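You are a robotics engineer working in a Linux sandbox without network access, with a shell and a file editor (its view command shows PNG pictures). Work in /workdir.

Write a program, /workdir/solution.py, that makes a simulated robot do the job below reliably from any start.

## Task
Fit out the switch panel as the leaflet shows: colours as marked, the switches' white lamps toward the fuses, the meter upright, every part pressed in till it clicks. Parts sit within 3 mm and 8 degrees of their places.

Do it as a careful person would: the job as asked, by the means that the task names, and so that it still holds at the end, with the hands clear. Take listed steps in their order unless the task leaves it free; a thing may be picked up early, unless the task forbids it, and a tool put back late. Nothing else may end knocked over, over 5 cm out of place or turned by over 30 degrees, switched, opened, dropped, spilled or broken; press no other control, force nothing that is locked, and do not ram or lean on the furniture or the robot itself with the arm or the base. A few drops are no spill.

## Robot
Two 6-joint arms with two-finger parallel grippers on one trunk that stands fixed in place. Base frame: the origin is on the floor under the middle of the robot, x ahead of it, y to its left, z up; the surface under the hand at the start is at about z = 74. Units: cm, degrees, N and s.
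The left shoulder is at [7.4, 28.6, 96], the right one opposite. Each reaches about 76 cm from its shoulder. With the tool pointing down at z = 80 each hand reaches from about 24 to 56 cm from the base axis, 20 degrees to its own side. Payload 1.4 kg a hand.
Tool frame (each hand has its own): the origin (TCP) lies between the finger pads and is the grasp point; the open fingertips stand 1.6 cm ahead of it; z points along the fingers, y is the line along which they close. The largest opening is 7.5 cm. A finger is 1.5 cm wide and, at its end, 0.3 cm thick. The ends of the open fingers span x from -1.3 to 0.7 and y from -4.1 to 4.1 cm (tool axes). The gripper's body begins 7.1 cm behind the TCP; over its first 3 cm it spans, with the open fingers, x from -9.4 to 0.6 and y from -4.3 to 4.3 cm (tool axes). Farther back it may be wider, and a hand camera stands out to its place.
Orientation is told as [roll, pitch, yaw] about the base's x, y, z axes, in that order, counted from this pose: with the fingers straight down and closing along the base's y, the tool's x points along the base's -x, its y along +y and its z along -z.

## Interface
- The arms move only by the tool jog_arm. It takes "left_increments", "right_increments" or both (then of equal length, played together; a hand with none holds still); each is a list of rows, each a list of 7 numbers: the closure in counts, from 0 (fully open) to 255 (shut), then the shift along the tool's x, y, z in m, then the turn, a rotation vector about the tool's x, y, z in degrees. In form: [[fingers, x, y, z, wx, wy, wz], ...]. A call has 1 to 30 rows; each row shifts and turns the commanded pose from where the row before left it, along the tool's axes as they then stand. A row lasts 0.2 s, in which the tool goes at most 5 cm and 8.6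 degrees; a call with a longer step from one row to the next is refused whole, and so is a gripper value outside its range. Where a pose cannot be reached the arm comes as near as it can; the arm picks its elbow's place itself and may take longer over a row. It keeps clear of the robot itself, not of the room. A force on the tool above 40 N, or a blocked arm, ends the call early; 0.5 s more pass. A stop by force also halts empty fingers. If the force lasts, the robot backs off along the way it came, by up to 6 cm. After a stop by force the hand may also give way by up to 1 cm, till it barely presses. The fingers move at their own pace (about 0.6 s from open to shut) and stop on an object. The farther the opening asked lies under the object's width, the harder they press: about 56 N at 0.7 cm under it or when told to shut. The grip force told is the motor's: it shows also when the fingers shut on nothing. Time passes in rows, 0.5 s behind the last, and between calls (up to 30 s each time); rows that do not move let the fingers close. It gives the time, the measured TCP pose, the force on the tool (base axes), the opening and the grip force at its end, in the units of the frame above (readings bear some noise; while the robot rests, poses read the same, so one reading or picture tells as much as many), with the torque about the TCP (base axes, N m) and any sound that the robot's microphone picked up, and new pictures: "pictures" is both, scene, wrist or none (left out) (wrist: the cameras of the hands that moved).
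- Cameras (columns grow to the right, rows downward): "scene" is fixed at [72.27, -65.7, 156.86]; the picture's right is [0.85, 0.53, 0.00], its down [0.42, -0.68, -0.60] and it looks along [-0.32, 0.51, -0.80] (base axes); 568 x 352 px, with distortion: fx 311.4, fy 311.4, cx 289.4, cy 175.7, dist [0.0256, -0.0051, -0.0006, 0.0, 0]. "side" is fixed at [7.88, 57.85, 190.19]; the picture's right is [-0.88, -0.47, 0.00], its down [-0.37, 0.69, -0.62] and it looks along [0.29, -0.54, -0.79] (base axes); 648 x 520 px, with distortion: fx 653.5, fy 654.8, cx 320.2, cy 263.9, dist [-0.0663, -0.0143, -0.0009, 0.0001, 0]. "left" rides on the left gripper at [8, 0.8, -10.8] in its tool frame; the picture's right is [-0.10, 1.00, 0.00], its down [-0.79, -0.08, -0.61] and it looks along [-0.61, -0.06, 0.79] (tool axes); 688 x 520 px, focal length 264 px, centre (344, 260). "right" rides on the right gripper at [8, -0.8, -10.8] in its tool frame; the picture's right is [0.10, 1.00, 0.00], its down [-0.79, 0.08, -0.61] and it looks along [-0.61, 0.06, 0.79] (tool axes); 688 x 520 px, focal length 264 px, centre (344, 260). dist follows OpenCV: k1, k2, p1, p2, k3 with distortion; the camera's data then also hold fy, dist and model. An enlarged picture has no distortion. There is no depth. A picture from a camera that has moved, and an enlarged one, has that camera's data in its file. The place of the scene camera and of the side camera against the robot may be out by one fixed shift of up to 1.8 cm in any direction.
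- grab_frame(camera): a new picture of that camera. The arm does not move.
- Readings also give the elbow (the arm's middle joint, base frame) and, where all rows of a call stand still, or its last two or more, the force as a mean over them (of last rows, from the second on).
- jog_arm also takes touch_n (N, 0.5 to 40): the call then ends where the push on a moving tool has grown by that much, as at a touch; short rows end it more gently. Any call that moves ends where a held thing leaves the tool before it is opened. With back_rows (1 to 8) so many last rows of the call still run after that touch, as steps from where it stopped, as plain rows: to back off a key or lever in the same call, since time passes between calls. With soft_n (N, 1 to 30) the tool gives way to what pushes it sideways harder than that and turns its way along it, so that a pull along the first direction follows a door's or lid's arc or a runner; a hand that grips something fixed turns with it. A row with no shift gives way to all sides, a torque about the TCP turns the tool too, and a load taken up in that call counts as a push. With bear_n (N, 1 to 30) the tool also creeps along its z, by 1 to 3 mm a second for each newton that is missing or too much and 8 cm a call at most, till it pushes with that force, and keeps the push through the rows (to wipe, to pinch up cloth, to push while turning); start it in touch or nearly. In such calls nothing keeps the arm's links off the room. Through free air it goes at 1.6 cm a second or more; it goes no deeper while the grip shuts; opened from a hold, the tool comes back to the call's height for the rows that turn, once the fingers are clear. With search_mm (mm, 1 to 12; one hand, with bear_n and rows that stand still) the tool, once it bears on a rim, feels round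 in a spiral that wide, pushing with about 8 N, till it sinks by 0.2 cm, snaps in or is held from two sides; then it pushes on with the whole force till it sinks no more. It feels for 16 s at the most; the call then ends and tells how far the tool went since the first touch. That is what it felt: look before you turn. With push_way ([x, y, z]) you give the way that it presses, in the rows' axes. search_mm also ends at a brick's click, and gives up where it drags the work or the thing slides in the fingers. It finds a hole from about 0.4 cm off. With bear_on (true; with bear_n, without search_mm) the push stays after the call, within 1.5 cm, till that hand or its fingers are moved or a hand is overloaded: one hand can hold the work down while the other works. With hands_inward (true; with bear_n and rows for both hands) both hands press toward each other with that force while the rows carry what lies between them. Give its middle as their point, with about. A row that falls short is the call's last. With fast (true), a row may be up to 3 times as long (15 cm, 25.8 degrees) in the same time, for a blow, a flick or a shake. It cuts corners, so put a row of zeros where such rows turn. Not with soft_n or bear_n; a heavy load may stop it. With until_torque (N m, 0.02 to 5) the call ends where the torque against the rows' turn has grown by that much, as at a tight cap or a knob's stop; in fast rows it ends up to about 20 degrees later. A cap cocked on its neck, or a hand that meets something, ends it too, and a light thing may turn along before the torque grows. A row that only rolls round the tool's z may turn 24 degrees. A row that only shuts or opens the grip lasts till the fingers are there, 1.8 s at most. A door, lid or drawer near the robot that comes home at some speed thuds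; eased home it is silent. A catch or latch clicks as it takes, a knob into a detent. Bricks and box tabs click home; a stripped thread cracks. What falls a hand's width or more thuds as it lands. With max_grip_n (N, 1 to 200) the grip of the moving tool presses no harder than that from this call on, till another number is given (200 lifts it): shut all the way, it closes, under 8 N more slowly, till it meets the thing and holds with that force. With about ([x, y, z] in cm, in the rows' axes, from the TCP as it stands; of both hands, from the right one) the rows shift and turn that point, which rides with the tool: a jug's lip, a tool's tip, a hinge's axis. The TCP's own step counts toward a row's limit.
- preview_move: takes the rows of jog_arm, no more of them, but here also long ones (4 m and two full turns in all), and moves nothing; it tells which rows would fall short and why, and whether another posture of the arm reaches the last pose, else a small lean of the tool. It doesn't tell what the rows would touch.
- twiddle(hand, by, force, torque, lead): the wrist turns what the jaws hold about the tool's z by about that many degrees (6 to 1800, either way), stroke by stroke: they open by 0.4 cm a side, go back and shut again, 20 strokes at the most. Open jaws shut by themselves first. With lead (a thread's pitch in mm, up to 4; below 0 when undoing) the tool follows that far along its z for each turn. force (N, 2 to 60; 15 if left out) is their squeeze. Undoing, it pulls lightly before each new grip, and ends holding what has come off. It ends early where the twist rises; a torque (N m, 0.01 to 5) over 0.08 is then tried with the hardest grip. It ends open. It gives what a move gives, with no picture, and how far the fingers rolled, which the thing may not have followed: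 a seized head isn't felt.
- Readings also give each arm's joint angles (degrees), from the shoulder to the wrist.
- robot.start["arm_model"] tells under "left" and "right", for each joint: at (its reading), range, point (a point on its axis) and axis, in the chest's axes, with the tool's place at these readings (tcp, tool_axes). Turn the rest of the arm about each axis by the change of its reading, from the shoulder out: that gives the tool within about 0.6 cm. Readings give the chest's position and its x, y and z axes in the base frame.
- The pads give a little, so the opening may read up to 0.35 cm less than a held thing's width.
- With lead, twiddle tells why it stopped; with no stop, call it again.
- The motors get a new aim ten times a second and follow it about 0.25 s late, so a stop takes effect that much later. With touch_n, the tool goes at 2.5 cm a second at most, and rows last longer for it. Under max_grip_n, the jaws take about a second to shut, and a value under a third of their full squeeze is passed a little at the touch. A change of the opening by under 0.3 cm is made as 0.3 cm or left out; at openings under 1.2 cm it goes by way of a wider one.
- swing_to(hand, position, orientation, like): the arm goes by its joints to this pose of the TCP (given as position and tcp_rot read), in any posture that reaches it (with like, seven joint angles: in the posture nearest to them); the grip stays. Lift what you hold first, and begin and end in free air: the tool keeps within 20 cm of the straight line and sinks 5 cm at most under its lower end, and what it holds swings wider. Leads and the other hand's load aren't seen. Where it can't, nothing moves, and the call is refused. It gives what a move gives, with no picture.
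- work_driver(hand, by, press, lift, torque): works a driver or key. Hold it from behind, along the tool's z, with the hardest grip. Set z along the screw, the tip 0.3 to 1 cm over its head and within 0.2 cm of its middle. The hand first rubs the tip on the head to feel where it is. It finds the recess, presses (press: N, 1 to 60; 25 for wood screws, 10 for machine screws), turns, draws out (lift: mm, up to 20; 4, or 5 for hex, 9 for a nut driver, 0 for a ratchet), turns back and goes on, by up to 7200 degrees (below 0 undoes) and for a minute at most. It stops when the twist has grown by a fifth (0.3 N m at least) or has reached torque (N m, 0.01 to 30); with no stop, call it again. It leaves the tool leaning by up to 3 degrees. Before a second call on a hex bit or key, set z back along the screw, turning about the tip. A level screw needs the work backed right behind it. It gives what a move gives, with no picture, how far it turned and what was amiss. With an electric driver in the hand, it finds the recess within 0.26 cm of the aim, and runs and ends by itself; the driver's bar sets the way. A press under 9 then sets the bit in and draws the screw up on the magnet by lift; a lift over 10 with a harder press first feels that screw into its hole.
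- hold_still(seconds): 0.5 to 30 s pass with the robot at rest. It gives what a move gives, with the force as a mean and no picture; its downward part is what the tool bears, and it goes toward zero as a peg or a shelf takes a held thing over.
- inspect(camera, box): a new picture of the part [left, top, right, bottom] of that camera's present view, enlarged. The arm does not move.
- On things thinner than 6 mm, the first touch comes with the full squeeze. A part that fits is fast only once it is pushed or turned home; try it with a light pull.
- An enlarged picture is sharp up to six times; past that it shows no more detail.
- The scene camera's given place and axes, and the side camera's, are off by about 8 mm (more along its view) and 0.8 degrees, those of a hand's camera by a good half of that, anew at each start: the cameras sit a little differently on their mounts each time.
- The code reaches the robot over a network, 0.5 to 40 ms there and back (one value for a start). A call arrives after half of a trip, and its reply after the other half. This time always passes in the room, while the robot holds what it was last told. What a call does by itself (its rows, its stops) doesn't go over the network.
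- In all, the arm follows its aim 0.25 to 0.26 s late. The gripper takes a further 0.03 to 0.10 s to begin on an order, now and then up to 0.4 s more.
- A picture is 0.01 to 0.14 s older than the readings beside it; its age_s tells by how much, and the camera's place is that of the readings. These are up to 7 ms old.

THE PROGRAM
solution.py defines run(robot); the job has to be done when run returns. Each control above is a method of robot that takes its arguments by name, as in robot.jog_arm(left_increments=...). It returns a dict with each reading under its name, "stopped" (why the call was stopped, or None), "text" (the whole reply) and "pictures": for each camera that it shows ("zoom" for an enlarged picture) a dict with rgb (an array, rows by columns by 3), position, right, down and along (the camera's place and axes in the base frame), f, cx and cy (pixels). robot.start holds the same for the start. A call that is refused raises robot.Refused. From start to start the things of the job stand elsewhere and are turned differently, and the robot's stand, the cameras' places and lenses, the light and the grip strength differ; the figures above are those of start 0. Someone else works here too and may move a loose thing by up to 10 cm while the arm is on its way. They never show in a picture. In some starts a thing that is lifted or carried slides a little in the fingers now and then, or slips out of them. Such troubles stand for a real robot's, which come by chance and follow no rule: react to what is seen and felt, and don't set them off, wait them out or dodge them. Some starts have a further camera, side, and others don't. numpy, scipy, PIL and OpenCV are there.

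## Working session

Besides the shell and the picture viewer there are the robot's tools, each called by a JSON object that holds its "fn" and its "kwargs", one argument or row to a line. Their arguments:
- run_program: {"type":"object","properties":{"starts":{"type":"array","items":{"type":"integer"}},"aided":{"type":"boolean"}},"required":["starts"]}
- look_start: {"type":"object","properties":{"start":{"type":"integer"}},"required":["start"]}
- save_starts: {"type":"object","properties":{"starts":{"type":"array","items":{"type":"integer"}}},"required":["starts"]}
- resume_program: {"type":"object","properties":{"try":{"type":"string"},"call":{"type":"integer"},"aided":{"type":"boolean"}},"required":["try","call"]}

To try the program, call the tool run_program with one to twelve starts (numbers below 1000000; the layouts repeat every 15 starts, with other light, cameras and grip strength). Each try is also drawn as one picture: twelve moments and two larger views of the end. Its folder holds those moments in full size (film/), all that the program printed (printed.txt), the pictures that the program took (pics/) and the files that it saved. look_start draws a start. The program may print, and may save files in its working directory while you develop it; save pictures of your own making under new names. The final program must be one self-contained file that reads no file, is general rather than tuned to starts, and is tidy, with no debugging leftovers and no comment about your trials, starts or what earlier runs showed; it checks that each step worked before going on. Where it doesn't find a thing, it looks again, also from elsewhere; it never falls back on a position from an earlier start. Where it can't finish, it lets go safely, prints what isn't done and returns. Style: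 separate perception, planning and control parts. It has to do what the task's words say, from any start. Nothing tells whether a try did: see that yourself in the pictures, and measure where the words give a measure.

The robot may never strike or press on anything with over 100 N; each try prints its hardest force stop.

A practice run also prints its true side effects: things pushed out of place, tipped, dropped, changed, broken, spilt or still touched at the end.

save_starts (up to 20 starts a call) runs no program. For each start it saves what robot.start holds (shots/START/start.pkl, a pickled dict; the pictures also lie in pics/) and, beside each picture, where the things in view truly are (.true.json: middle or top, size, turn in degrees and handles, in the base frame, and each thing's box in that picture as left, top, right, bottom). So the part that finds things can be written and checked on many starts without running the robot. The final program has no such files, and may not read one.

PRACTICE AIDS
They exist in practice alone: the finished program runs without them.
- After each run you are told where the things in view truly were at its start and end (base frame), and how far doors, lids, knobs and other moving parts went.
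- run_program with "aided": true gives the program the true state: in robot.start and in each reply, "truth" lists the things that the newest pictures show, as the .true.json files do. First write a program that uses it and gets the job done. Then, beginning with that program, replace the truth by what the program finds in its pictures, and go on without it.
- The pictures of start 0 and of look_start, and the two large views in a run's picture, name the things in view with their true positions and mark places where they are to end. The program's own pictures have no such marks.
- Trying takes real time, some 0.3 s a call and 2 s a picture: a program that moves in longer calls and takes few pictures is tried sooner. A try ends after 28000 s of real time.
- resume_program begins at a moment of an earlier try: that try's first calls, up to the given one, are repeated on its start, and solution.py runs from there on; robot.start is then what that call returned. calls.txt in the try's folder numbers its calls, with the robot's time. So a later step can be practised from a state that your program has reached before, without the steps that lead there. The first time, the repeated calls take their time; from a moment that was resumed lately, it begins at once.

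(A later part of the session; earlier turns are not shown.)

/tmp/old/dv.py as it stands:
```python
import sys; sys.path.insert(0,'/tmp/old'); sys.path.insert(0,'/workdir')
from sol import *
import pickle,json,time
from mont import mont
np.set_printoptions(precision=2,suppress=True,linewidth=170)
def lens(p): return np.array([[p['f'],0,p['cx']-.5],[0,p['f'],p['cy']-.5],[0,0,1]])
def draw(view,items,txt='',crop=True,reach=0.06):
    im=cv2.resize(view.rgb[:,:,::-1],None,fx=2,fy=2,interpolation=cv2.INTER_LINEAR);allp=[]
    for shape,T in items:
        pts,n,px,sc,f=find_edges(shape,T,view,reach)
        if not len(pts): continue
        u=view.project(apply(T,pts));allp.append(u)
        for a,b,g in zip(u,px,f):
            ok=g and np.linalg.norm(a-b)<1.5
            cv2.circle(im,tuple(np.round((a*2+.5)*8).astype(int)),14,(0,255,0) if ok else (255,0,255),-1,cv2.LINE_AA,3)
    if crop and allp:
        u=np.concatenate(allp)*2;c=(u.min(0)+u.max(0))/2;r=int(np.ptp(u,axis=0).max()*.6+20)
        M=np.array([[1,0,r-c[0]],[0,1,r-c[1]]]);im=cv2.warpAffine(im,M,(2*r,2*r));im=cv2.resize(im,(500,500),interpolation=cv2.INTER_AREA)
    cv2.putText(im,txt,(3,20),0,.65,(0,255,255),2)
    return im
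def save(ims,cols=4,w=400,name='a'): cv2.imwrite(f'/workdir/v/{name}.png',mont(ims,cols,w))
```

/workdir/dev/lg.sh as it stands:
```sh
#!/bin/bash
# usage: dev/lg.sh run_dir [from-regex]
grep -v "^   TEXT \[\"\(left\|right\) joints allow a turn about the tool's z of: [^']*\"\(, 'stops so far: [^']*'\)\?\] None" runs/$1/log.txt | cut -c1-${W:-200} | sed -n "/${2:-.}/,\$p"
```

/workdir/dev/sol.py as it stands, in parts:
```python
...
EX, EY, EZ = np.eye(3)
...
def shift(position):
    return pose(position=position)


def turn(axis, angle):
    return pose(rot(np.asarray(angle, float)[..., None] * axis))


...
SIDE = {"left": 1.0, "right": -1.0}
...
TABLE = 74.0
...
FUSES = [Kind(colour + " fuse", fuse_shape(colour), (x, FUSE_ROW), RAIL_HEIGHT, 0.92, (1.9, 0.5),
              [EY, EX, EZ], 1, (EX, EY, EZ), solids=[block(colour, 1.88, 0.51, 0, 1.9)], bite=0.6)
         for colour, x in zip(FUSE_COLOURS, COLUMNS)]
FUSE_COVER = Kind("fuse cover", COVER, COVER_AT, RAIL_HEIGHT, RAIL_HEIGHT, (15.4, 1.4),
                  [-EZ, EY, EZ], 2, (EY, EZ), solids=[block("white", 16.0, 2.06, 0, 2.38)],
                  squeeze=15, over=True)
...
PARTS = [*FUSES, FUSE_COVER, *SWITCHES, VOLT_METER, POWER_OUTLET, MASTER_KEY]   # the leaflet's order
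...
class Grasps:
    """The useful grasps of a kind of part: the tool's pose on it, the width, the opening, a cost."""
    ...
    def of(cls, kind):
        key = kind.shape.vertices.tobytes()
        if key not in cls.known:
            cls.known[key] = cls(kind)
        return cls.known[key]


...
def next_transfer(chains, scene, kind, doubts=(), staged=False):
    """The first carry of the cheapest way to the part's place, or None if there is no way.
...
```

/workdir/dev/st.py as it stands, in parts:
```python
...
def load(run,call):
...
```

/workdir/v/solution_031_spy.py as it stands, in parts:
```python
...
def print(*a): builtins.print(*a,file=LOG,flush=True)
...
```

```bash
cd /workdir && W=150 dev/lg.sh 034_start70 "RESULT yellow fuse" | sed '/RESULT fuse cover/q' | grep "carry\|drag\|Setback" | head -50; echo; W=150 dev/lg.sh 034_start65 "RESULT yellow fuse" | sed '/RESULT fuse cover/q' | grep "carry\|drag\|Setback\|reach miss" | head -40; cat dev/st.py; cat dev/t5.py
```

```text
[1470s c592 r2374 p199] carry fuse cover turn c1.2 left w2.06 lean24>24 at[63.26 23.59] to[28.  2.] tip[0.   0.   0.76]
[1536s c613 r2463 p206] carry fuse cover fit c0.0 right w2.06 lean6>6 at[28.25  1.89] to[ 52.45 -10.31] tip[0.   0.   1.62]
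Setback: stopped in row 9 (right hand): the held thing left the tool; the commanded pose is now the measured one
Setback: the fuse cover is not in the hand
[1895s c659 r3200 p526] carry fuse cover fetch c2.7 left w2.38 lean7>7 at[37.5  -1.47] to[26.82  6.18] tip[-0.82 -0.35  1.28]
Setback: stopped in row 8 (left hand): the held thing left the tool; the commanded pose is now the measured one
Setback: the fuse cover is not in the hand
[1974s c685 r3311 p550] carry fuse cover fetch c2.5 right w2.38 lean3>3 at[31.51  2.67] to[ 26.11 -31.67] tip[ 0.17 -0.19  1.23]
[2050s c711 r3405 p561] carry fuse cover fetch c2.5 right w2.38 lean7>7 at[ 26.42 -31.66] to[27.5   4.92] tip[-0.75 -0.36  1.22]
[2106s c732 r3473 p573] carry fuse cover fetch c2.5 right w2.38 lean3>3 at[27.75  5.12] to[ 27.94 -32.96] tip[0.32 0.4  1.2 ]
[2166s c756 r3554 p585] carry fuse cover fetch c2.6 right w2.38 lean11>11 at[ 28.41 -32.98] to[29.19  6.11] tip[-0.48 -0.24  1.17]
[2213s c775 r3628 p598] carry fuse cover fetch c2.5 right w2.38 lean9>9 at[29.34  6.2 ] to[ 28.44 -31.89] tip[-0.23  0.27  1.16]
[2274s c799 r3716 p612] carry fuse cover fetch c2.5 right w2.38 lean8>8 at[ 28.84 -31.86] to[28.84  6.84] tip[-0.09  0.21  1.22]
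[2323s c819 r3816 p629] carry fuse cover fetch c2.6 right w2.38 lean3>3 at[29.02  7.07] to[ 26.07 -32.08] tip[-0.64 -0.21  1.24]
[2394s c844 r3931 p642] carry fuse cover fetch c2.5 right w2.38 lean6>6 at[ 26.21 -32.15] to[28.68  5.02] tip[-0.12 -0.01  1.19]
[2446s c864 r4023 p654] carry fuse cover fetch c2.5 right w2.38 lean1>1 at[28.75  5.28] to[ 28.23 -32.67] tip[-1.03 -0.13  1.22]
[2492s c882 r4105 p666] carry fuse cover fetch c2.5 right w2.38 lean6>6 at[ 28.51 -32.66] to[29.15  5.68] tip[-0.14 -0.1   1.25]
[2542s c902 r4190 p679] carry fuse cover fetch c2.5 left w2.38 lean11>11 at[29.21  5.89] to[34.93 37.08] tip[0.61 0.29 1.2 ]
[2600s c924 r4281 p689] carry fuse cover fetch c2.6 left w2.38 lean6>6 at[35.09 37.09] to[29.19  6.09] tip[-0.22 -0.11  1.19]
[2647s c944 r4373 p711] carry fuse cover fetch c2.5 right w2.38 lean9>9 at[29.48  5.88] to[ 28.44 -31.88] tip[-0.22  0.27  1.16]
[2724s c970 r4472 p724] carry fuse cover fetch c2.5 right w2.38 lean8>8 at[ 28.69 -31.86] to[28.85  6.84] tip[-0.09  0.21  1.22]
[2773s c990 r4565 p747] carry fuse cover fetch c2.6 right w2.38 lean3>3 at[28.95  7.01] to[ 26.07 -32.08] tip[-0.64 -0.21  1.24]
[2849s c1015 r4656 p759] carry fuse cover fetch c2.5 right w2.38 lean6>6 at[ 26.19 -32.18] to[28.68  5.03] tip[-0.13 -0.01  1.19]
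[2899s c1034 r4727 p771] carry fuse cover fetch c2.6 right w2.38 lean11>11 at[28.55  4.99] to[ 28.23 -32.66] tip[-0.25 -0.12  1.22]
[2955s c1057 r4824 p795] carry fuse cover fetch c2.5 right w2.38 lean6>6 at[ 28.48 -32.7 ] to[29.15  5.7 ] tip[-0.16 -0.1   1.25]
[3014s c1076 r4904 p808] carry fuse cover fetch c2.5 left w2.38 lean11>11 at[29.11  5.66] to[34.93 37.1 ] tip[0.62 0.29 1.2 ]
[3072s c1098 r4984 p820] carry fuse cover fetch c2.6 left w2.38 lean6>6 at[35.03 37.1 ] to[29.18  6.12] tip[-0.24 -0.11  1.18]
[3121s c1118 r5065 p843] carry fuse cover fetch c2.5 right w2.38 lean9>9 at[29.38  5.99] to[ 28.44 -31.85] tip[-0.2   0.27  1.19]

[1603s c622 r2538 p237] carry fuse cover turn c3.4 left w2.06 lean54>54 at[59.8 43.8] to[28. 14.] tip[3.57 0.   1.62]
   reach miss [-0.19 -0.2  -0.44]
   reach miss [0.46 0.23 1.09]
Setback: the fingers do not get round the fuse cover
[1667s c640 r2617 p246] carry fuse cover fit c2.9 left w2.06 lean30>30 at[59.51 43.75] to[51.27 14.34] tip[1.19 0.   1.83]
Setback: a pose is out of reach
[1699s c650 r2660 p254] carry fuse cover fetch c2.9 left w2.13 lean11>11 at[59.76 43.75] to[28.09 15.17] tip[ 0.01 -0.09  0.82]
   reach miss [-0.18 -0.12 -0.18]
   reach miss [-0.35 -0.15 -0.33]
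Setback: the fingers do not get round the fuse cover
[1752s c668 r2726 p262] carry fuse cover fit c2.4 left w2.06 lean30>30 at[59.44 43.63] to[51.27 14.34] tip[1.19 0.   1.83]
Setback: a pose is out of reach
[1783s c678 r2763 p268] carry fuse cover fit c3.3 left w2.06 lean48>48 at[59.59 43.73] to[51.27 14.34] tip[1.19 0.   1.83]
   reach miss [-0.52 -0.21 -0.99]
   reach miss [0.59 0.16 0.88]
Setback: the fingers do not get round the fuse cover
[1836s c696 r2838 p278] carry fuse cover fit c2.5 left w2.06 lean24>24 at[59.02 43.35] to[51.27 14.34] tip[0.   0.   1.83]
   reach miss [-0.08 -0.1  -0.2 ]
Setback: the fuse cover does not stand in its place
[1935s c728 r2982 p301] carry fuse cover turn c2.1 left w2.06 lean9>6 at[51.23 14.63] to[28.09 15.17] tip[0.   0.   1.62]
[1981s c748 r3053 p309] carry fuse cover fit c0.0 left w2.06 lean12>12 at[28.09 15.13] to[51.24 14.31] tip[0.   0.   1.62]
from dv import *
np.set_printoptions(precision=2,suppress=True,linewidth=190)
KINDS={k.name:k for k in PARTS}
def load(run,call):
    S=pickle.load(open(f'/workdir/runs/{run}/states.pkl','rb'));st=S[max(c for c in S if c<=call)]
    s0=pickle.load(open(f'/workdir/shots/{int(run.split("start")[1])%15}/start.pkl','rb'));ch=[Chain(s0,h) for h in HANDS]
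    for c in ch:
        d=st['arms'][c.hand];c.given_mount,c.foot=d['given'],d['foot'];c.set_errors(d['errors'])
    sc=Scene();nm=lambda d:{KINDS[k]:v for k,v in d.items()}
    sc.panel,sc.loose,sc.fitted,sc.lost,sc.surveyed=st['panel'],nm(st['loose']),nm(st['fitted']),nm(st['lost']),True
    sc.others={s:T for s,T in zip((LEAFLET,WOODEN_BLOCK),st['others']) if T is not None}
    return ch,sc
from t3 import *
exec(open('mapd.py').read())
LEAF={0:(80.9,-11.7,-93),4:(86.8,7.6,-92),5:(80.4,9.7,-84)}
def scene_of(s):
    sc=true_scene(s,np.random.default_rng(s));x,y,a=LEAF.get(s,(sc.panel[0,3]+32.3,sc.panel[1,3],-90))
    if s in LEAF or 'panel leaflet' not in things(s): sc.others[LEAFLET]=pose(rot((a+90)*EZ)@rot(90*EX),[x,y,TABLE])
    sc.others.setdefault(WOODEN_BLOCK,pose(rot(-90*EZ),[sc.panel[0,3]+9,sc.panel[1,3]-26.2,TABLE]))
    return sc
def describe(ch,sc,k,m):
    if m is None: return 'NONE'
    c=ch[HANDS.index(m.hand)];b=sc.bodies(without=k);tool=shift(m.point)@m.stance if isinstance(m,Touch) else m.start@m.grasp
    g=gap_to(b,carried(tool,hand_balls(m.opening)));bl=blind_costs(c,b,tool[None],apply(sc.loose[k],k.shape.centre)+.2*EZ)[0]
    x=f'{m.hand[0]}{tilt_of(tool):.0f}'+(f' way{m.way[:2].round()}' if isinstance(m,Touch) else f'>{tilt_of(m.goal@m.grasp):.0f}')
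    return f"{getattr(m,'purpose','DRAG')} {x} c{m.cost:.1f}"+(f' g{g:.1f}' if g<.6 else '')+(' BLIND' if bl else '')+(f' m{joint_margin(c.joints_for(tool)):.0f}' if joint_margin(c.joints_for(tool))<6 else '')
def play(ch,sc,k,out,lines):
    for n in range(7):
        m=next_move(ch,sc,k,(),False);out.append(describe(ch,sc,k,m))
        if m is None: sc.loose.pop(k);return
        a=apply(sc.loose[k],k.shape.centre)
        if isinstance(m,Touch): sc.loose[k]=shift(m.way)@sc.loose[k];lines.append((a,a+m.way,(0,0,255)))
        elif m.purpose=='fit': sc.loose.pop(k);sc.fitted[k]=k.seat;return
        else: sc.loose[k]=m.goal
    out.append('LOOP')
if __name__=='__main__':
  for s in map(int,sys.argv[1:]):
    st=pickle.load(open(f'/workdir/shots/{s}/start.pkl','rb'));ch=[Chain(st,h) for h in HANDS];sc=scene_of(s);print('==',s,sc.panel[:2,3])
    for k in PARTS:
        if k not in sc.loose: continue
        t=time.time();out=[];p=apply(sc.loose[k],k.shape.centre)[:2].round();play(ch,sc,k,out,[]);print(s,k.name,p,' | '.join(out),f't{time.time()-t:.0f}',flush=True)
```

```bash
cd /workdir && cat src/c_models.py src/d_catalogue.py
```

```text
# =============================================================================================
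# Models of the things
# =============================================================================================


class Prism:
    """A convex outline drawn up from one height to another. Without thickness it is a print."""

    def __init__(self, colour, outline, bottom, top, bevel=0.0):
        self.colour, self.bottom, self.top, self.bevel = colour, bottom, top, bevel
        self.outline = np.asarray(outline, float)
        self.flat = bottom == top
        ring = np.c_[self.outline, np.zeros(len(outline))]
        self.vertices = np.r_[ring + bottom * EZ, ring + top * EZ]
        self.sides = unit(np.cross(np.roll(ring, -1, axis=0) - ring, EZ))
        self.planes = np.r_[np.c_[self.sides, -np.sum(self.sides * ring, axis=1)],
                            [[0, 0, -1, bottom], [0, 0, 1, -top]]]

    def moved(self, offset):
        x, y, z = offset
        return Prism(self.colour, self.outline + [x, y], self.bottom + z, self.top + z, self.bevel)

    def edges(self):
        """The ends of each edge's core line, and the normals of the faces that meet there."""
        count = len(self.sides)
        before = np.roll(self.sides, 1, axis=0)
        inward = (self.sides + before) / (1 + np.sum(self.sides * before, axis=1, keepdims=True))
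        low = self.vertices[:count] - self.bevel * (inward - EZ)
        high = self.vertices[count:] - self.bevel * (inward + EZ)
        for i in range(count):
            j = (i + 1) % count
            if self.flat:
                yield high[i], high[j], self.sides[i] + 1e3 * EZ, self.sides[i] - 1e3 * EZ
            else:
                yield high[i], high[j], self.sides[i], EZ
                yield low[i], low[j], self.sides[i], -EZ
                yield low[i], high[i], self.sides[i], before[i]


def block(colour, width, depth, bottom, top, at=(0, 0), bevel=0.0):
    outline = np.array([[-1, -1], [1, -1], [1, 1], [-1, 1]]) * [width / 2, depth / 2]
    return Prism(colour, outline + at, bottom, top, bevel)


def disc(colour, diameter, bottom, top, at=(0, 0), bevel=0.0):
    angles = np.radians(np.arange(0, 360, 9))
    outline = diameter / 2 * np.c_[np.cos(angles), np.sin(angles)]
    return Prism(colour, outline + at, bottom, top, bevel)


def frame(colour, width, depth, wall, bottom, top):
    return ([block(colour, width, wall, bottom, top, (0, s * (depth - wall) / 2)) for s in (-1, 1)]
            + [block(colour, wall, depth, bottom, top, (s * (width - wall) / 2, 0)) for s in (-1, 1)])


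class Shape:
    """A stack of prisms, with points spread along its edges for fitting it to pictures."""

    def __init__(self, prisms, spacing=0.16):
        self.prisms = prisms
        self.solids = [prism for prism in prisms if not prism.flat]
        self.vertices = np.concatenate([prism.vertices for prism in self.solids])
        self.low, self.high = self.vertices.min(axis=0), self.vertices.max(axis=0)
        self.centre = (self.low + self.high) / 2
        self.radius = np.linalg.norm(self.vertices - self.centre, axis=1).max()
        rows = []
        for number, prism in enumerate(prisms):
            for start, end, first, second in prism.edges():
                length = np.linalg.norm(end - start)
                count = int(np.clip(length / spacing, 1, 24))
                for part in (np.arange(count) + 1) / (count + 1):
                    rows.append([*start + part * (end - start), *unit(end - start), *first, *second,
                                 prism.bevel, number])
        rows = np.array(rows)
        self.core, self.along, self.first, self.second = np.split(rows[:, :12], 4, axis=1)
        self.bevel, self.owner = rows[:, 12], rows[:, 13].astype(int)
        self.colour = np.array([prism.colour for prism in prisms])[self.owner]
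        self.printed = np.array([prism.flat for prism in prisms])[self.owner]


def ray_entry(planes, eye, points, grown=0.0):
    """Share of the way from the eye to each point at which a convex body is met; inf if never."""
    start = planes[:, :3] @ eye + planes[:, 3] - grown
    slope = (points - eye) @ planes[:, :3].T
    slope[np.abs(slope) < 1e-9] = 1e-9
    share = -start / slope
    near = np.where(slope < 0, share, 0).max(axis=1, initial=0)
    far = np.where(slope > 0, share, np.inf).min(axis=1)
    return np.where(near < far, near, np.inf)


def depth_in(planes, points):
    """How deep each point lies in a convex body; below 0 outside it."""
    return -(np.asarray(points) @ planes[:, :3].T + planes[:, 3]).max(axis=-1)


def moved_planes(T, planes):
    normals = planes[:, :3] @ T[:3, :3].T
    return np.c_[normals, planes[:, 3] - normals @ T[:3, 3]]


def hull_planes(points):
    return np.unique(np.round(ConvexHull(points).equations, 5), axis=0)


def rest_pose(shape, down):
    """The shape on a level top, centred over the origin, on its stable face nearest to down."""
    planes = hull_planes(shape.vertices)
    face = planes[np.argmax(planes[:, :3] @ unit(down))]
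    T = pose(align(face[:3], -EZ), [0, 0, -face[3]])
    return shift(-apply(T, shape.centre) * [1, 1, 0]) @ T
# The panel's frame: origin in the middle of its face, x along it, y toward the fuses, z up.
# A part's frame: origin in the middle of the end that goes in first, axes as the panel's.

TABLE = 74.0
PANEL_HEIGHT = 3.8
RAIL_HEIGHT = 0.95
COLUMNS = (-10.5, -6.5, -2.5, 1.5)
SWITCH_COLOURS = ("yellow", "blue", "green", "red")
FUSE_COLOURS = ("orange", "red", "blue", "yellow")
SWITCH_ROW, FUSE_ROW = -2.0, 4.0
COVER_AT, METER_AT, OUTLET_AT, KEY_AT = (-4.5, FUSE_ROW), (8.8, 3.6), (10.6, -2.0), (5.8, -2.0)


def panel_shape():
    arc = np.radians(np.arange(0, 91, 30))
    outline = [0.57 * np.c_[np.cos(arc + k * np.pi / 2), np.sin(arc + k * np.pi / 2)]
               + np.multiply(signs, [12.92, 6.22])
               for k, signs in enumerate([(1, 1), (-1, 1), (-1, -1), (1, -1)])]
    prisms = [Prism("black", np.concatenate(outline), 0.18 - PANEL_HEIGHT, 0),
              block("hole", 15.4, 1.4, 0, RAIL_HEIGHT, COVER_AT),
              block("hole", 1.245, 0.845, 0, 0, KEY_AT), block("hole", 4.445, 2.445, 0, 0, METER_AT),
              disc("hole", 2.845, 0, 0, OUTLET_AT)]
    for x, switch, fuse in zip(COLUMNS, SWITCH_COLOURS, FUSE_COLOURS):
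        prisms += [block("hole", 2.045, 3.645, 0, 0, (x, SWITCH_ROW)),
                   block("hole", 1.945, 0.545, RAIL_HEIGHT, RAIL_HEIGHT, (x, FUSE_ROW)),
                   block(switch, 2.43, 0.43, 0.02, 0.02, (x, -4.6)),
                   block(fuse, 0.84, 0.84, 0.02, 0.02, (x - 0.9, 2.0))]
    return Shape(prisms, spacing=0.25)


def fuse_shape(colour):
    blades = [block("metal", 0.53, 0.05, 0, 0.675, (x, 0)) for x in (-0.465, 0.465)]
    return Shape([block(colour, 1.88, 0.51, 0.675, 1.9, bevel=0.06)] + blades, spacing=0.09)


def switch_shape(colour):
    return Shape([block(colour, 2.0, 3.58, 0, 2.0, bevel=0.11),
                  block("black", 2.4, 4.2, 1.98, 2.31, bevel=0.1),
                  block(colour, 1.95, 3.36, 2.3, 3.5, bevel=0.2),
                  block("white", 1.17, 0.83, 3.51, 3.51, (0, 0.93))])


def meter_shape():
    scale = [block(colour, 1.24, 0.45, 2.83, 2.83, (x, 0.65))
             for colour, x in (("red", -1.24), ("yellow", 0), ("green", 1.24))]
    return Shape([block("black", 4.4, 2.4, 0, 1.8, bevel=0.11),
                  block("black", 5.0, 3.0, 1.8, 2.8, bevel=0.12),
                  block("white", 4.45, 2.44, 2.82, 2.82)] + scale)


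PANEL = panel_shape()
COVER = Shape(frame("white", 16.08, 2.13, 0.29, 0, 0.45) + frame("white", 16.0, 2.05, 0.28, 2.35, 2.38))
OUTLET = Shape([disc("black", 2.8, 0, 1.94, bevel=0.1), disc("black", 3.6, 1.94, 3.0),
                disc("metal", 2.39, 3.0, 3.0), disc("black", 1.95, 3.01, 3.01)])
KEY = Shape([block("red", 2.95, 0.66, 1.92, 3.79, bevel=0.17), disc("red", 2.0, 1.6, 1.92),
             block("red", 1.17, 0.77, 0, 1.6, bevel=0.08)])
WOODEN_BLOCK = Shape([block("timber", 19.0, 5.0, 0, 1.7), block("hole", 1.3, 0.9, 1.7, 1.7, (7, 0))]
                     + [block("hole", 2.0, 0.6, 1.7, 1.7, (x, 0)) for x in (-7, -3.5, 0, 3.5)], 0.25)

LEAFLET = Shape([Prism("white", [[-9.65, 0], [9.65, 0], [0, 26.5]], -21, 21)], spacing=0.8)


class Kind:
    """A part: its shape, how it may lie, and where and how it goes into the panel.

    rests are the directions that may point down; on the first few, steady, it may be set down.
    jaws are its axes along which it can be gripped, and turns the turns that leave it alike.
    It starts to go in at the height mouth, is home depth lower, and its fit is plug wide.
    """

    def __init__(self, name, shape, at, mouth, depth, plug, rests, steady, jaws, turns=(0, 180),
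                 solids=None, squeeze=30, over=False, hollow=0.0, bite=0.0):
        self.name, self.shape, self.colour = name, shape, shape.prisms[0].colour
        self.colours = {self.colour, "white"} if name == "volt meter" else {self.colour}
        self.mouth, self.depth, self.plug = shift([*at, mouth]), depth, np.array(plug)
        self.seat = self.mouth @ shift(-depth * EZ)
        self.rests = [rest_pose(shape, down) for down in rests]
        self.steady = self.rests[:steady]
        self.jaws, self.turns = jaws, turn(EZ, np.array(turns))
        self.marked = len(turns) == 1
        self.clear = shape is COVER
        self.flat = np.min(shape.high - shape.low) < 1
        self.solids, self.squeeze = solids or shape.solids, squeeze
        self.over = over        # it goes over a rail instead of into a hole
        self.hollow = hollow    # the gap that the fingertips leave when they press on its top
        self.bite = bite        # a slender part is pressed home in a grip that covers this much of it
        vertices = np.concatenate([solid.vertices for solid in self.solids])
        self.hull, self.corners = hull_planes(vertices), vertices[ConvexHull(vertices).vertices]
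        self.skin = np.r_[self.corners, shape.core[::len(shape.core) // 40]]


def foot_of(kind, T):
    """The height of a part's lowest point."""
    return apply(T, kind.corners)[..., 2].min(axis=-1)


def on_table(kind, T):
    return abs(foot_of(kind, T) - TABLE) < 0.7


FUSES = [Kind(colour + " fuse", fuse_shape(colour), (x, FUSE_ROW), RAIL_HEIGHT, 0.92, (1.9, 0.5),
              [EY, EX, EZ], 1, (EX, EY, EZ), solids=[block(colour, 1.88, 0.51, 0, 1.9)], bite=0.6)
         for colour, x in zip(FUSE_COLOURS, COLUMNS)]
FUSE_COVER = Kind("fuse cover", COVER, COVER_AT, RAIL_HEIGHT, RAIL_HEIGHT, (15.4, 1.4),
                  [-EZ, EY, EZ], 2, (EY, EZ), solids=[block("white", 16.0, 2.06, 0, 2.38)],
                  squeeze=15, over=True)
SWITCHES = [Kind(colour + " switch", switch_shape(colour), (x, SWITCH_ROW), 0, 1.98, (2.0, 3.6),
                 [-EZ, (1, 0, -0.1), (-1, 0, -0.1), (0, 1, -0.15), (0, -1, -0.15), EZ], 3,
                 (EX, EY, EZ), turns=(0,)) for colour, x in zip(SWITCH_COLOURS, COLUMNS)]
VOLT_METER = Kind("volt meter", meter_shape(), METER_AT, 0, 1.8, (4.4, 2.4),
                  [-EZ, (0, 1, -0.15), (0, -1, -0.15), (1, 0, -0.15), (-1, 0, -0.15), EZ], 3,
                  (EX, EY, EZ), turns=(0,))
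POWER_OUTLET = Kind("power outlet", OUTLET, OUTLET_AT, 0, 1.94, (2.8, 2.8),
                    [-EZ, (0, 1, -0.2), EZ], 2, (EX,), turns=range(0, 360, 20), hollow=2.5)
MASTER_KEY = Kind("master key", KEY, KEY_AT, 0, 1.6, (1.2, 0.8),
                  [(0, 1, 0.35), (0, 1, -0.35), EX, EZ, -EZ], 1, (EX, EY), squeeze=60, bite=1.2)
PARTS = [*FUSES, FUSE_COVER, *SWITCHES, VOLT_METER, POWER_OUTLET, MASTER_KEY]   # the leaflet's order


@functools.lru_cache(maxsize=None)
def panel_with(kinds):
    """The panel's shape with these parts pressed home; the clear cover and its contents left out."""
    filled = [kind.seat[:2, 3] for kind in kinds]
    shown = [kind for kind in kinds if FUSE_COVER not in kinds or kind not in [*FUSES, FUSE_COVER]]
    bare = [prism for prism in PANEL.prisms
            if not any(np.allclose(prism.outline.mean(axis=0), at, atol=0.1) for at in filled)]
    parts = [prism.moved(kind.seat[:3, 3]) for kind in shown for prism in kind.shape.prisms]
    return Shape(bare + parts, spacing=0.25)


# The hand, in the tool's frame. A finger's outline as x, z, and its thickness at each z.
FINGER_OUTLINE = np.array([[0.6, -7.1], [0.6, 1.58], [-0.48, 1.58], [-1.65, 0], [-3.3, -2], [-5, -4],
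                           [-9.4, -5.6], [-9.4, -7.1]])
FINGER_THICKNESS = ([-7.1, -5.5, -3.5, -1.5, 0, 1.58], [2.35, 2.35, 1.45, 0.75, 0.42, 0.28])
PALM = corners([-9.4, -4.6, -10.1], [0.6, 4.6, -5.6])
TIP = np.array([0.06, 0, 1.58])
FINGERTIP_CORNERS = corners([-0.48, -0.28, 1.58], [0.6, 0.28, 1.58])       # of the shut hand
WIDEST = 7.5


def finger_points(outline, opening):
    """Points on the inner and outer faces of the two fingers."""
    x, z = outline.T
    thickness = np.interp(z, *FINGER_THICKNESS)
    return [np.concatenate([np.c_[x, side * (opening / 2 + share * thickness), z] for share in (0, 1)])
            for side in (-1, 1)]


def hand_blinds(tool, opening):
    """The fingers and the palm as convex bodies."""
    tips = finger_points(np.r_[FINGER_OUTLINE[1:6], [[0.6, -4]]], opening)
    roots = finger_points(np.r_[FINGER_OUTLINE[[0, 5, 6, 7]], [[0.6, -4]]], opening)
    return [moved_planes(tool, hull_planes(points)) for points in tips + roots + [PALM]]


def dense_outline():
    points = []
    for start, end in zip(FINGER_OUTLINE[:-1], FINGER_OUTLINE[1:]):
        share = 0.0
        while share < 1:
            points.append(start + share * (end - start))
            share += np.interp(points[-1][1], [-5, 0], [1.6, 0.45]) / np.linalg.norm(end - start)
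    return np.array(points + [[-0.3, 0.5], [-0.8, -0.7], [-1.3, -2], [-2, -3.5]])


def doubted(balls):
    """Balls that allow for more doubt the farther they lie from the fingertips."""
    distance = np.linalg.norm((balls[:, :3] - TIP)[:, ::2], axis=1)
    return np.c_[balls[:, :3], balls[:, 3] + 0.04 * np.maximum(distance - 0.6, 0)]


FINGER_BALLS = doubted(np.array([[*point, 0] for points in finger_points(dense_outline(), 0)
                                 for point in points]))
HAND_BALLS = doubted(np.array(
    [[x, y, -8.6, 1.7] for x in (-8.2, -5.7, -3.2, -0.7) for y in (-3.4, -1.1, 1.1, 3.4)]
    + [[-4.4, 0, z, 3.3] for z in (-12, -14.5, -17, -19.5)]
    + [[x, 0, -12.3, 1.0] for x in (0, 2, 4, 6)]
    + [[*point, 0.3] for point in apply(pose(rot(-37.6 * EY), [8.7, 0, -11.8]),
                                        corners([-1, -1.9, -1], [1, 1.9, 1]))]))
LINK_BALLS = {1: [[0, 0, z, 4.5] for z in (8, 14, 20, 26)],
              2: [[x, 0, 6, 4.2] for x in (0, 6, 12, 18, 24.5)],
              3: [[3.5, 0, 0, 4], [7.4, 0, 0, 3.8], [7.4, 0, 4, 3.6], [7.4, 0, 7, 3.6]]}


def hand_balls(opening):
    """The hand as points with radii, at one opening or at each of several."""
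    sides = np.r_[np.repeat([-0.5, 0.5], len(FINGER_BALLS) // 2), np.zeros(len(HAND_BALLS))]
    return np.r_[FINGER_BALLS, HAND_BALLS] + np.multiply.outer(opening, np.outer(sides, [0, 1, 0, 0]))


def carried(T, balls):
    balls = np.asarray(balls, float)
    points = apply(T, balls[..., :3])
    return np.concatenate([points, np.broadcast_to(balls[..., 3:], points.shape[:-1] + (1,))], -1)


def link_balls(frames):
    return np.concatenate([carried(frames[link], balls) for link, balls in LINK_BALLS.items()], -2)
```

```bash
cd /workdir/dev && cat > u1.py <<'E'
from st import *
ch,sc=load('034_start70',900)
for k in [FUSES[0],FUSE_COVER,PARTS[5],*PARTS[9:]]:
    print(k.name,len(k.rests),len(k.steady),len(Grasps.of(k).poses))
    for i,r in enumerate(k.rests):
        s=copy.copy(sc);s.loose=dict(sc.loose);s.fitted={o:o.seat for o in PARTS[:PARTS.index(k)]}
        for o in s.fitted: s.loose.pop(o,None)
        s.loose.pop(FUSE_COVER,None)
        out=[]
        for yaw in (0,50,110):
            s.loose[k]=shift([30,-30,TABLE])@turn(EZ,yaw)@r
            m=next_transfer(ch,s,k)
            out.append('None' if m is None else f'{m.purpose} {m.cost:.1f}')
        print('  ',i,r[2,:3],out,flush=True)
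E
python3 u1.py
```

```text
orange fuse 3 1 143
   0 [ 0. -1.  0.] ['fit 0.0', 'turn 2.1', 'turn 2.1']
   1 [-1.  0.  0.] ['turn 3.6', 'turn 3.9', 'None']
   2 [-0.  0. -1.] ['turn 3.7', 'turn 4.0', 'None']
fuse cover 3 2 454
   0 [0. 0. 1.] ['fit 0.0', 'fit 0.0', 'fit 0.0']
   1 [ 0. -1.  0.] ['None', 'None', 'None']
   2 [-0.  0. -1.] ['None', 'None', 'None']
yellow switch 6 3 550
   0 [0. 0. 1.] ['fit 0.0', 'turn 0.9', 'fit 0.1']
   1 [-0.99  0.    0.1 ] ['turn 2.7', 'turn 2.7', 'turn 1.8']
   2 [0.99 0.   0.1 ] ['turn 2.7', 'turn 2.7', 'turn 1.8']
   3 [ 0.   -0.99  0.15] ['turn 1.8', 'turn 4.1', 'turn 3.8']
   4 [0.   0.99 0.15] ['turn 1.9', 'turn 2.0', 'turn 2.5']
   5 [-0.  0. -1.] ['None', 'None', 'turn 3.9']
volt meter 6 3 360
   0 [0. 0. 1.] ['fit 0.0', 'fit 0.2', 'fit 0.2']
   1 [ 0.   -0.99  0.16] ['turn 1.7', 'turn 2.6', 'turn 2.6']
   2 [0.   0.99 0.16] ['turn 1.9', 'turn 1.9', 'turn 2.6']
   3 [-0.99  0.    0.16] ['turn 3.7', 'turn 3.6', 'turn 1.7']
   4 [0.99 0.   0.16] ['turn 3.7', 'turn 2.1', 'turn 1.7']
   5 [-0.  0. -1.] ['turn 4.7', 'turn 5.8', 'None']
power outlet 3 2 197
   0 [0. 0. 1.] ['fit 0.0', 'fit 0.0', 'fit 0.0']
   1 [ 0.08 -0.98  0.2 ] ['fit 1.4', 'turn 2.6', 'turn 2.6']
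   2 [-0.  0. -1.] ['None', 'None', 'None']
master key 5 1 321
   0 [ 0.   -0.94 -0.34] ['fit 0.0', 'turn 1.1', 'turn 1.1']
   1 [ 0.   -0.93  0.36] ['fit 0.0', 'fit 0.0', 'turn 1.4']
   2 [-1.  0.  0.] ['None', 'None', 'fit 0.0']
   3 [-0.  0. -1.] ['turn 1.8', 'turn 1.8', 'turn 1.9']
   4 [0. 0. 1.] ['fit 0.0', 'fit 0.0', 'fit 0.0']
```

```bash
cd /workdir
for s in 65 66 73; do echo == $s; W=150 dev/lg.sh 034_start$s "SPOIL power" | sed '/RESULT power/q' | head -24; done; echo == 64;  W=150 dev/lg.sh 034_start64 "SPOIL volt" | sed '/RESULT volt/q' | head -24
```

```text
== 65
   SPOIL power outlet (np.float64(0.8206939949095025), np.float64(-0.868816444104703))
[3162s c1210 r4793 p422] STEP push_home power outlet
   f334 panel [-0.01  0.03 -0.12  0.1   0.11 -0.06]
   f335 plugg power outlet su0.49 sh0.18 in1.0 [ 3.56 -0.79 -0.02 -0.06  0.08  1.94] UNSURE
   f336 stuck power outlet su0.56 sh0.35 in1.0 [ 3.5  18.34  0.51 -0.11 -0.23  1.68] UNSURE
   f337 panel [-0.04 -0.09  0.02  0.04 -0.05 -0.09]
   f338 plugg power outlet su0.38 sh0.17 in0.9 [-1.07 -0.55 -0.04  0.1  -0.02  1.32] UNSURE
   f339 stuck power outlet su0.47 sh0.14 in1.0 [-12.93  -1.08 -10.96   0.04   0.44   1.66] UNSURE
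   f340 panel [-0.03  0.03  0.05 -0.15 -0.08 -0.07]
   f341 plugg power outlet su0.67 sh0.56 in0.7 [ 1.63  1.   -0.03 -0.2  -0.26  1.02] UNSURE
   f342 stuck power outlet su0.78 sh0.64 in1.0 [ 0.72 -3.1   3.45  0.73 -0.87  1.85] UNSURE
   f343 panel [-0.06  0.08 -0.1   0.12  0.06  0.01]
   f344 plugg power outlet su0.49 sh0.10 in1.0 [ 0.85  1.67  0.04 -0.01 -0.01  1.5 ] UNSURE
   f345 stuck power outlet su0.55 sh0.34 in1.0 [23.53  5.07 13.03  0.14  0.04  1.82] UNSURE
Setback: the power outlet does not stand in its place
[3187s c1219 r4821 p427] seek_panel 
   f346 panel [-0.04  0.12  0.03 -0.05  0.13 -0.14]
   findpanel (np.float64(0.76), 537, array([-0.03, -0.14, -0.03, -0.02,  0.  ,  0.02]))
[3195s c1222 r4831 p430] STEP advance power outlet
   f347 recognise none ['power outlet'] [45.24 -0.72 78.7 ]
[3202s c1224 r4850 p439] seek 1 (array([45.24, -0.72, 78.7 ]),)
   -> missing ['power outlet']
Setback: the power outlet is not to be seen
[3335s c1262 r4973 p447] seek_panel 
== 66
   SPOIL power outlet (np.float64(0.6442953462843347), np.float64(0.3096961647702617))
[2860s c1115 r4490 p331] STEP push_home power outlet
   f295 panel [-0.03 -0.08  0.1  -0.05  0.   -0.09]
   f296 plugg power outlet su0.45 sh0.14 in0.8 [-0.91 -0.69  0.03 -0.05 -0.04  1.04] UNSURE
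   f297 stuck power outlet su0.49 sh0.29 in1.0 [  4.24 -28.24 -21.68   0.41  -0.05   1.8 ] UNSURE
   f298 panel [-0.04 -0.11  0.   -0.05 -0.06 -0.07]
   f299 plugg power outlet su0.36 sh0.24 in0.6 [-1.75  0.47  0.03 -0.18  0.02  0.53] UNSURE
   f300 stuck power outlet su0.43 sh0.24 in1.0 [ -2.1  -28.83   8.35   0.41  -0.08   1.89] UNSURE
   f301 panel [-0.22  0.05  0.17  0.08  0.28  0.  ]
   f302 plugg power outlet su0.59 sh0.20 in1.0 [ 0.79 -2.27 -0.    0.01  0.06  1.37] UNSURE
   f303 stuck power outlet su0.70 sh0.49 in0.9 [ 30.63 -16.53 -11.29   0.33   0.35   1.6 ] UNSURE
   f304 panel [-0.09 -0.12 -0.33 -0.02 -0.24 -0.02]
   f305 plugg power outlet su0.31 sh0.30 in0.5 [ 6.41 -3.03  0.01  0.13  0.03  0.2 ] UNSURE
   f306 stuck power outlet su0.41 sh0.28 in1.0 [-11.87  30.36   3.87  -0.77  -0.36   1.93] UNSURE
Setback: the power outlet does not stand in its place
[2885s c1123 r4519 p336] seek_panel 
   f307 panel [-0.04 -0.07  0.   -0.07  0.13  0.04]
   findpanel (np.float64(0.88), 368, array([-0.25, -0.08, -0.06,  0.01, -0.02,  0.05]))
[2890s c1125 r4528 p339] STEP advance power outlet
   f308 recognise none ['power outlet'] [ 45.18 -25.38  78.7 ]
[2898s c1127 r4548 p349] seek 1 (array([ 45.18, -25.38,  78.7 ]),)
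   f309 recognise none ['power outlet'] [82.89 48.86 74.6 ]
   -> missing ['power outlet']
Setback: the power outlet is not to be seen
== 73
   SPOIL power outlet (np.float64(-1.1223033620309222), np.float64(-0.5448234049047903))
[2824s c1089 r4360 p354] STEP push_home power outlet
   f287 panel [-0.01  0.04 -0.    0.06 -0.   -0.05]
   f288 plugg power outlet su0.55 sh0.09 in0.9 [-0.14  0.03  0.    0.03  0.01  1.37] UNSURE
   f289 stuck power outlet su0.61 sh0.36 in1.0 [ -0.01 -26.99  13.93   0.12  -0.29   1.96] UNSURE
   f290 panel [ 0.07 -0.1  -0.1   0.09  0.02 -0.02]
   f291 plugg power outlet su0.51 sh0.07 in0.9 [-1.09  0.4  -0.   -0.02 -0.02  1.28] UNSURE
   f292 stuck power outlet su0.58 sh0.38 in1.0 [  8.52 -25.65 -16.4    0.12  -0.22   1.98] UNSURE
   f293 panel [ 0.02 -0.05  0.07 -0.08 -0.   -0.03]
   f294 plugg power outlet su0.60 sh0.11 in0.8 [ 0.25 -3.06  0.01  0.04 -0.04  1.05] UNSURE
   f295 stuck power outlet su0.72 sh0.12 in0.9 [-25.02  -0.03  -1.58   0.23  -0.43   1.84] UNSURE
   f296 panel [-0.09 -0.06  0.06 -0.03 -0.11  0.  ]
   f297 plugg power outlet su0.73 sh0.57 in0.7 [-0.66 -3.55 -0.25  0.08 -0.2   0.92] UNSURE
   f298 stuck power outlet su0.57 sh0.30 in0.9 [-27.71   9.67  -6.33  -0.55  -0.37   1.79] UNSURE
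Setback: the power outlet does not stand in its place
[2846s c1097 r4391 p359] seek_panel 
   f299 panel [ 0.09 -0.01 -0.23  0.09  0.11 -0.02]
   findpanel (np.float64(0.86), 383, array([-0.28,  0.11,  0.07,  0.01,  0.  ,  0.  ]))
[2851s c1099 r4400 p361] STEP advance power outlet
   f300 recognise none ['power outlet'] [ 45.45 -25.35  78.7 ]
[2859s c1101 r4418 p370] seek 1 (array([ 45.45, -25.35,  78.7 ]),)
   f301 recognise none ['power outlet'] [82.5 48.2 74.6]
   f302 recognise none ['power outlet'] [49.4 46.  74.6]
   f303 recognise none ['power outlet'] [74.52 46.27 74.6 ]
== 64
   SPOIL volt meter (np.float64(-0.09961958301163107), np.float64(-0.9502401546850971))
[4449s c1712 r6497 p743] STEP push_home volt meter
   f447 panel [-0.06  0.03 -0.03 -0.01  0.    0.02]
   f448 plugg volt meter su0.07 sh0.14 in0.8 [ 0.88  0.64 -0.62  0.05 -0.05  1.56] UNSURE
   f449 stuck volt meter su0.52 sh0.40 in0.9 [22.07  2.45 -3.7   0.27  0.05  1.93] UNSURE
   f450 panel [-0.03 -0.13  0.09 -0.03 -0.05 -0.03]
   f451 plugg volt meter su0.62 sh0.75 in0.8 [ 5.65  4.18 -0.98 -0.1  -0.28  0.85] 
   f452 panel [-0.04 -0.02 -0.06  0.04  0.02 -0.07]
   reach miss [ 0.42 -0.1   0.36]
   TEXT ['stopped in row 7 (right hand): the arm was blocked (hand on something outside); the commanded pose is now the measured one']
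   TEXT ['stopped in row 4 (right hand): the arm was blocked (hand on something outside); the commanded pose is now the measured one']
   TEXT ['stopped in row 4 (right hand): the arm was blocked (hand on something outside); the commanded pose is now the measured one']
   press right lean21 str23 top79.59 travel0.85 clicks0 3:80.18 8:79.81 15:78.48 3:79.32 23:76.35 3:77.74
[4526s c1747 r6636 p745] STEP push_home volt meter
   f453 panel [-0.03 -0.02 -0.24 -0.07 -0.15  0.  ]
   f454 plugg volt meter su-0.00 sh0.17 in0.7 [-1.52 -0.5  -0.23  0.08  0.    1.22] UNSURE
   f455 stuck volt meter su0.83 sh0.52 in0.6 [-39.58  -0.07  -0.36   0.16  -0.41   1.13] UNSURE
   f456 panel [-0.1  -0.05 -0.15  0.1   0.05 -0.01]
   f457 plugg volt meter su-0.13 sh0.18 in0.9 [-1.7   0.08  0.02  0.11 -0.    1.39] UNSURE
   f458 stuck volt meter su0.80 sh0.55 in0.9 [-41.82   0.55   1.21   0.11  -0.89   1.68] UNSURE
   f459 panel [ 0.01  0.06  0.   -0.    0.04 -0.01]
   f460 plugg volt meter su-0.41 sh0.09 in0.8 [-0.42 -2.    0.02  0.02 -0.01  1.47] UNSURE
   f461 stuck volt meter su0.15 sh0.21 in1.0 [-36.14  -1.11  -0.52   1.04  -0.18   2.72] UNSURE
   f462 panel [ 0.05 -0.08  0.08 -0.06 -0.02 -0.04]
```

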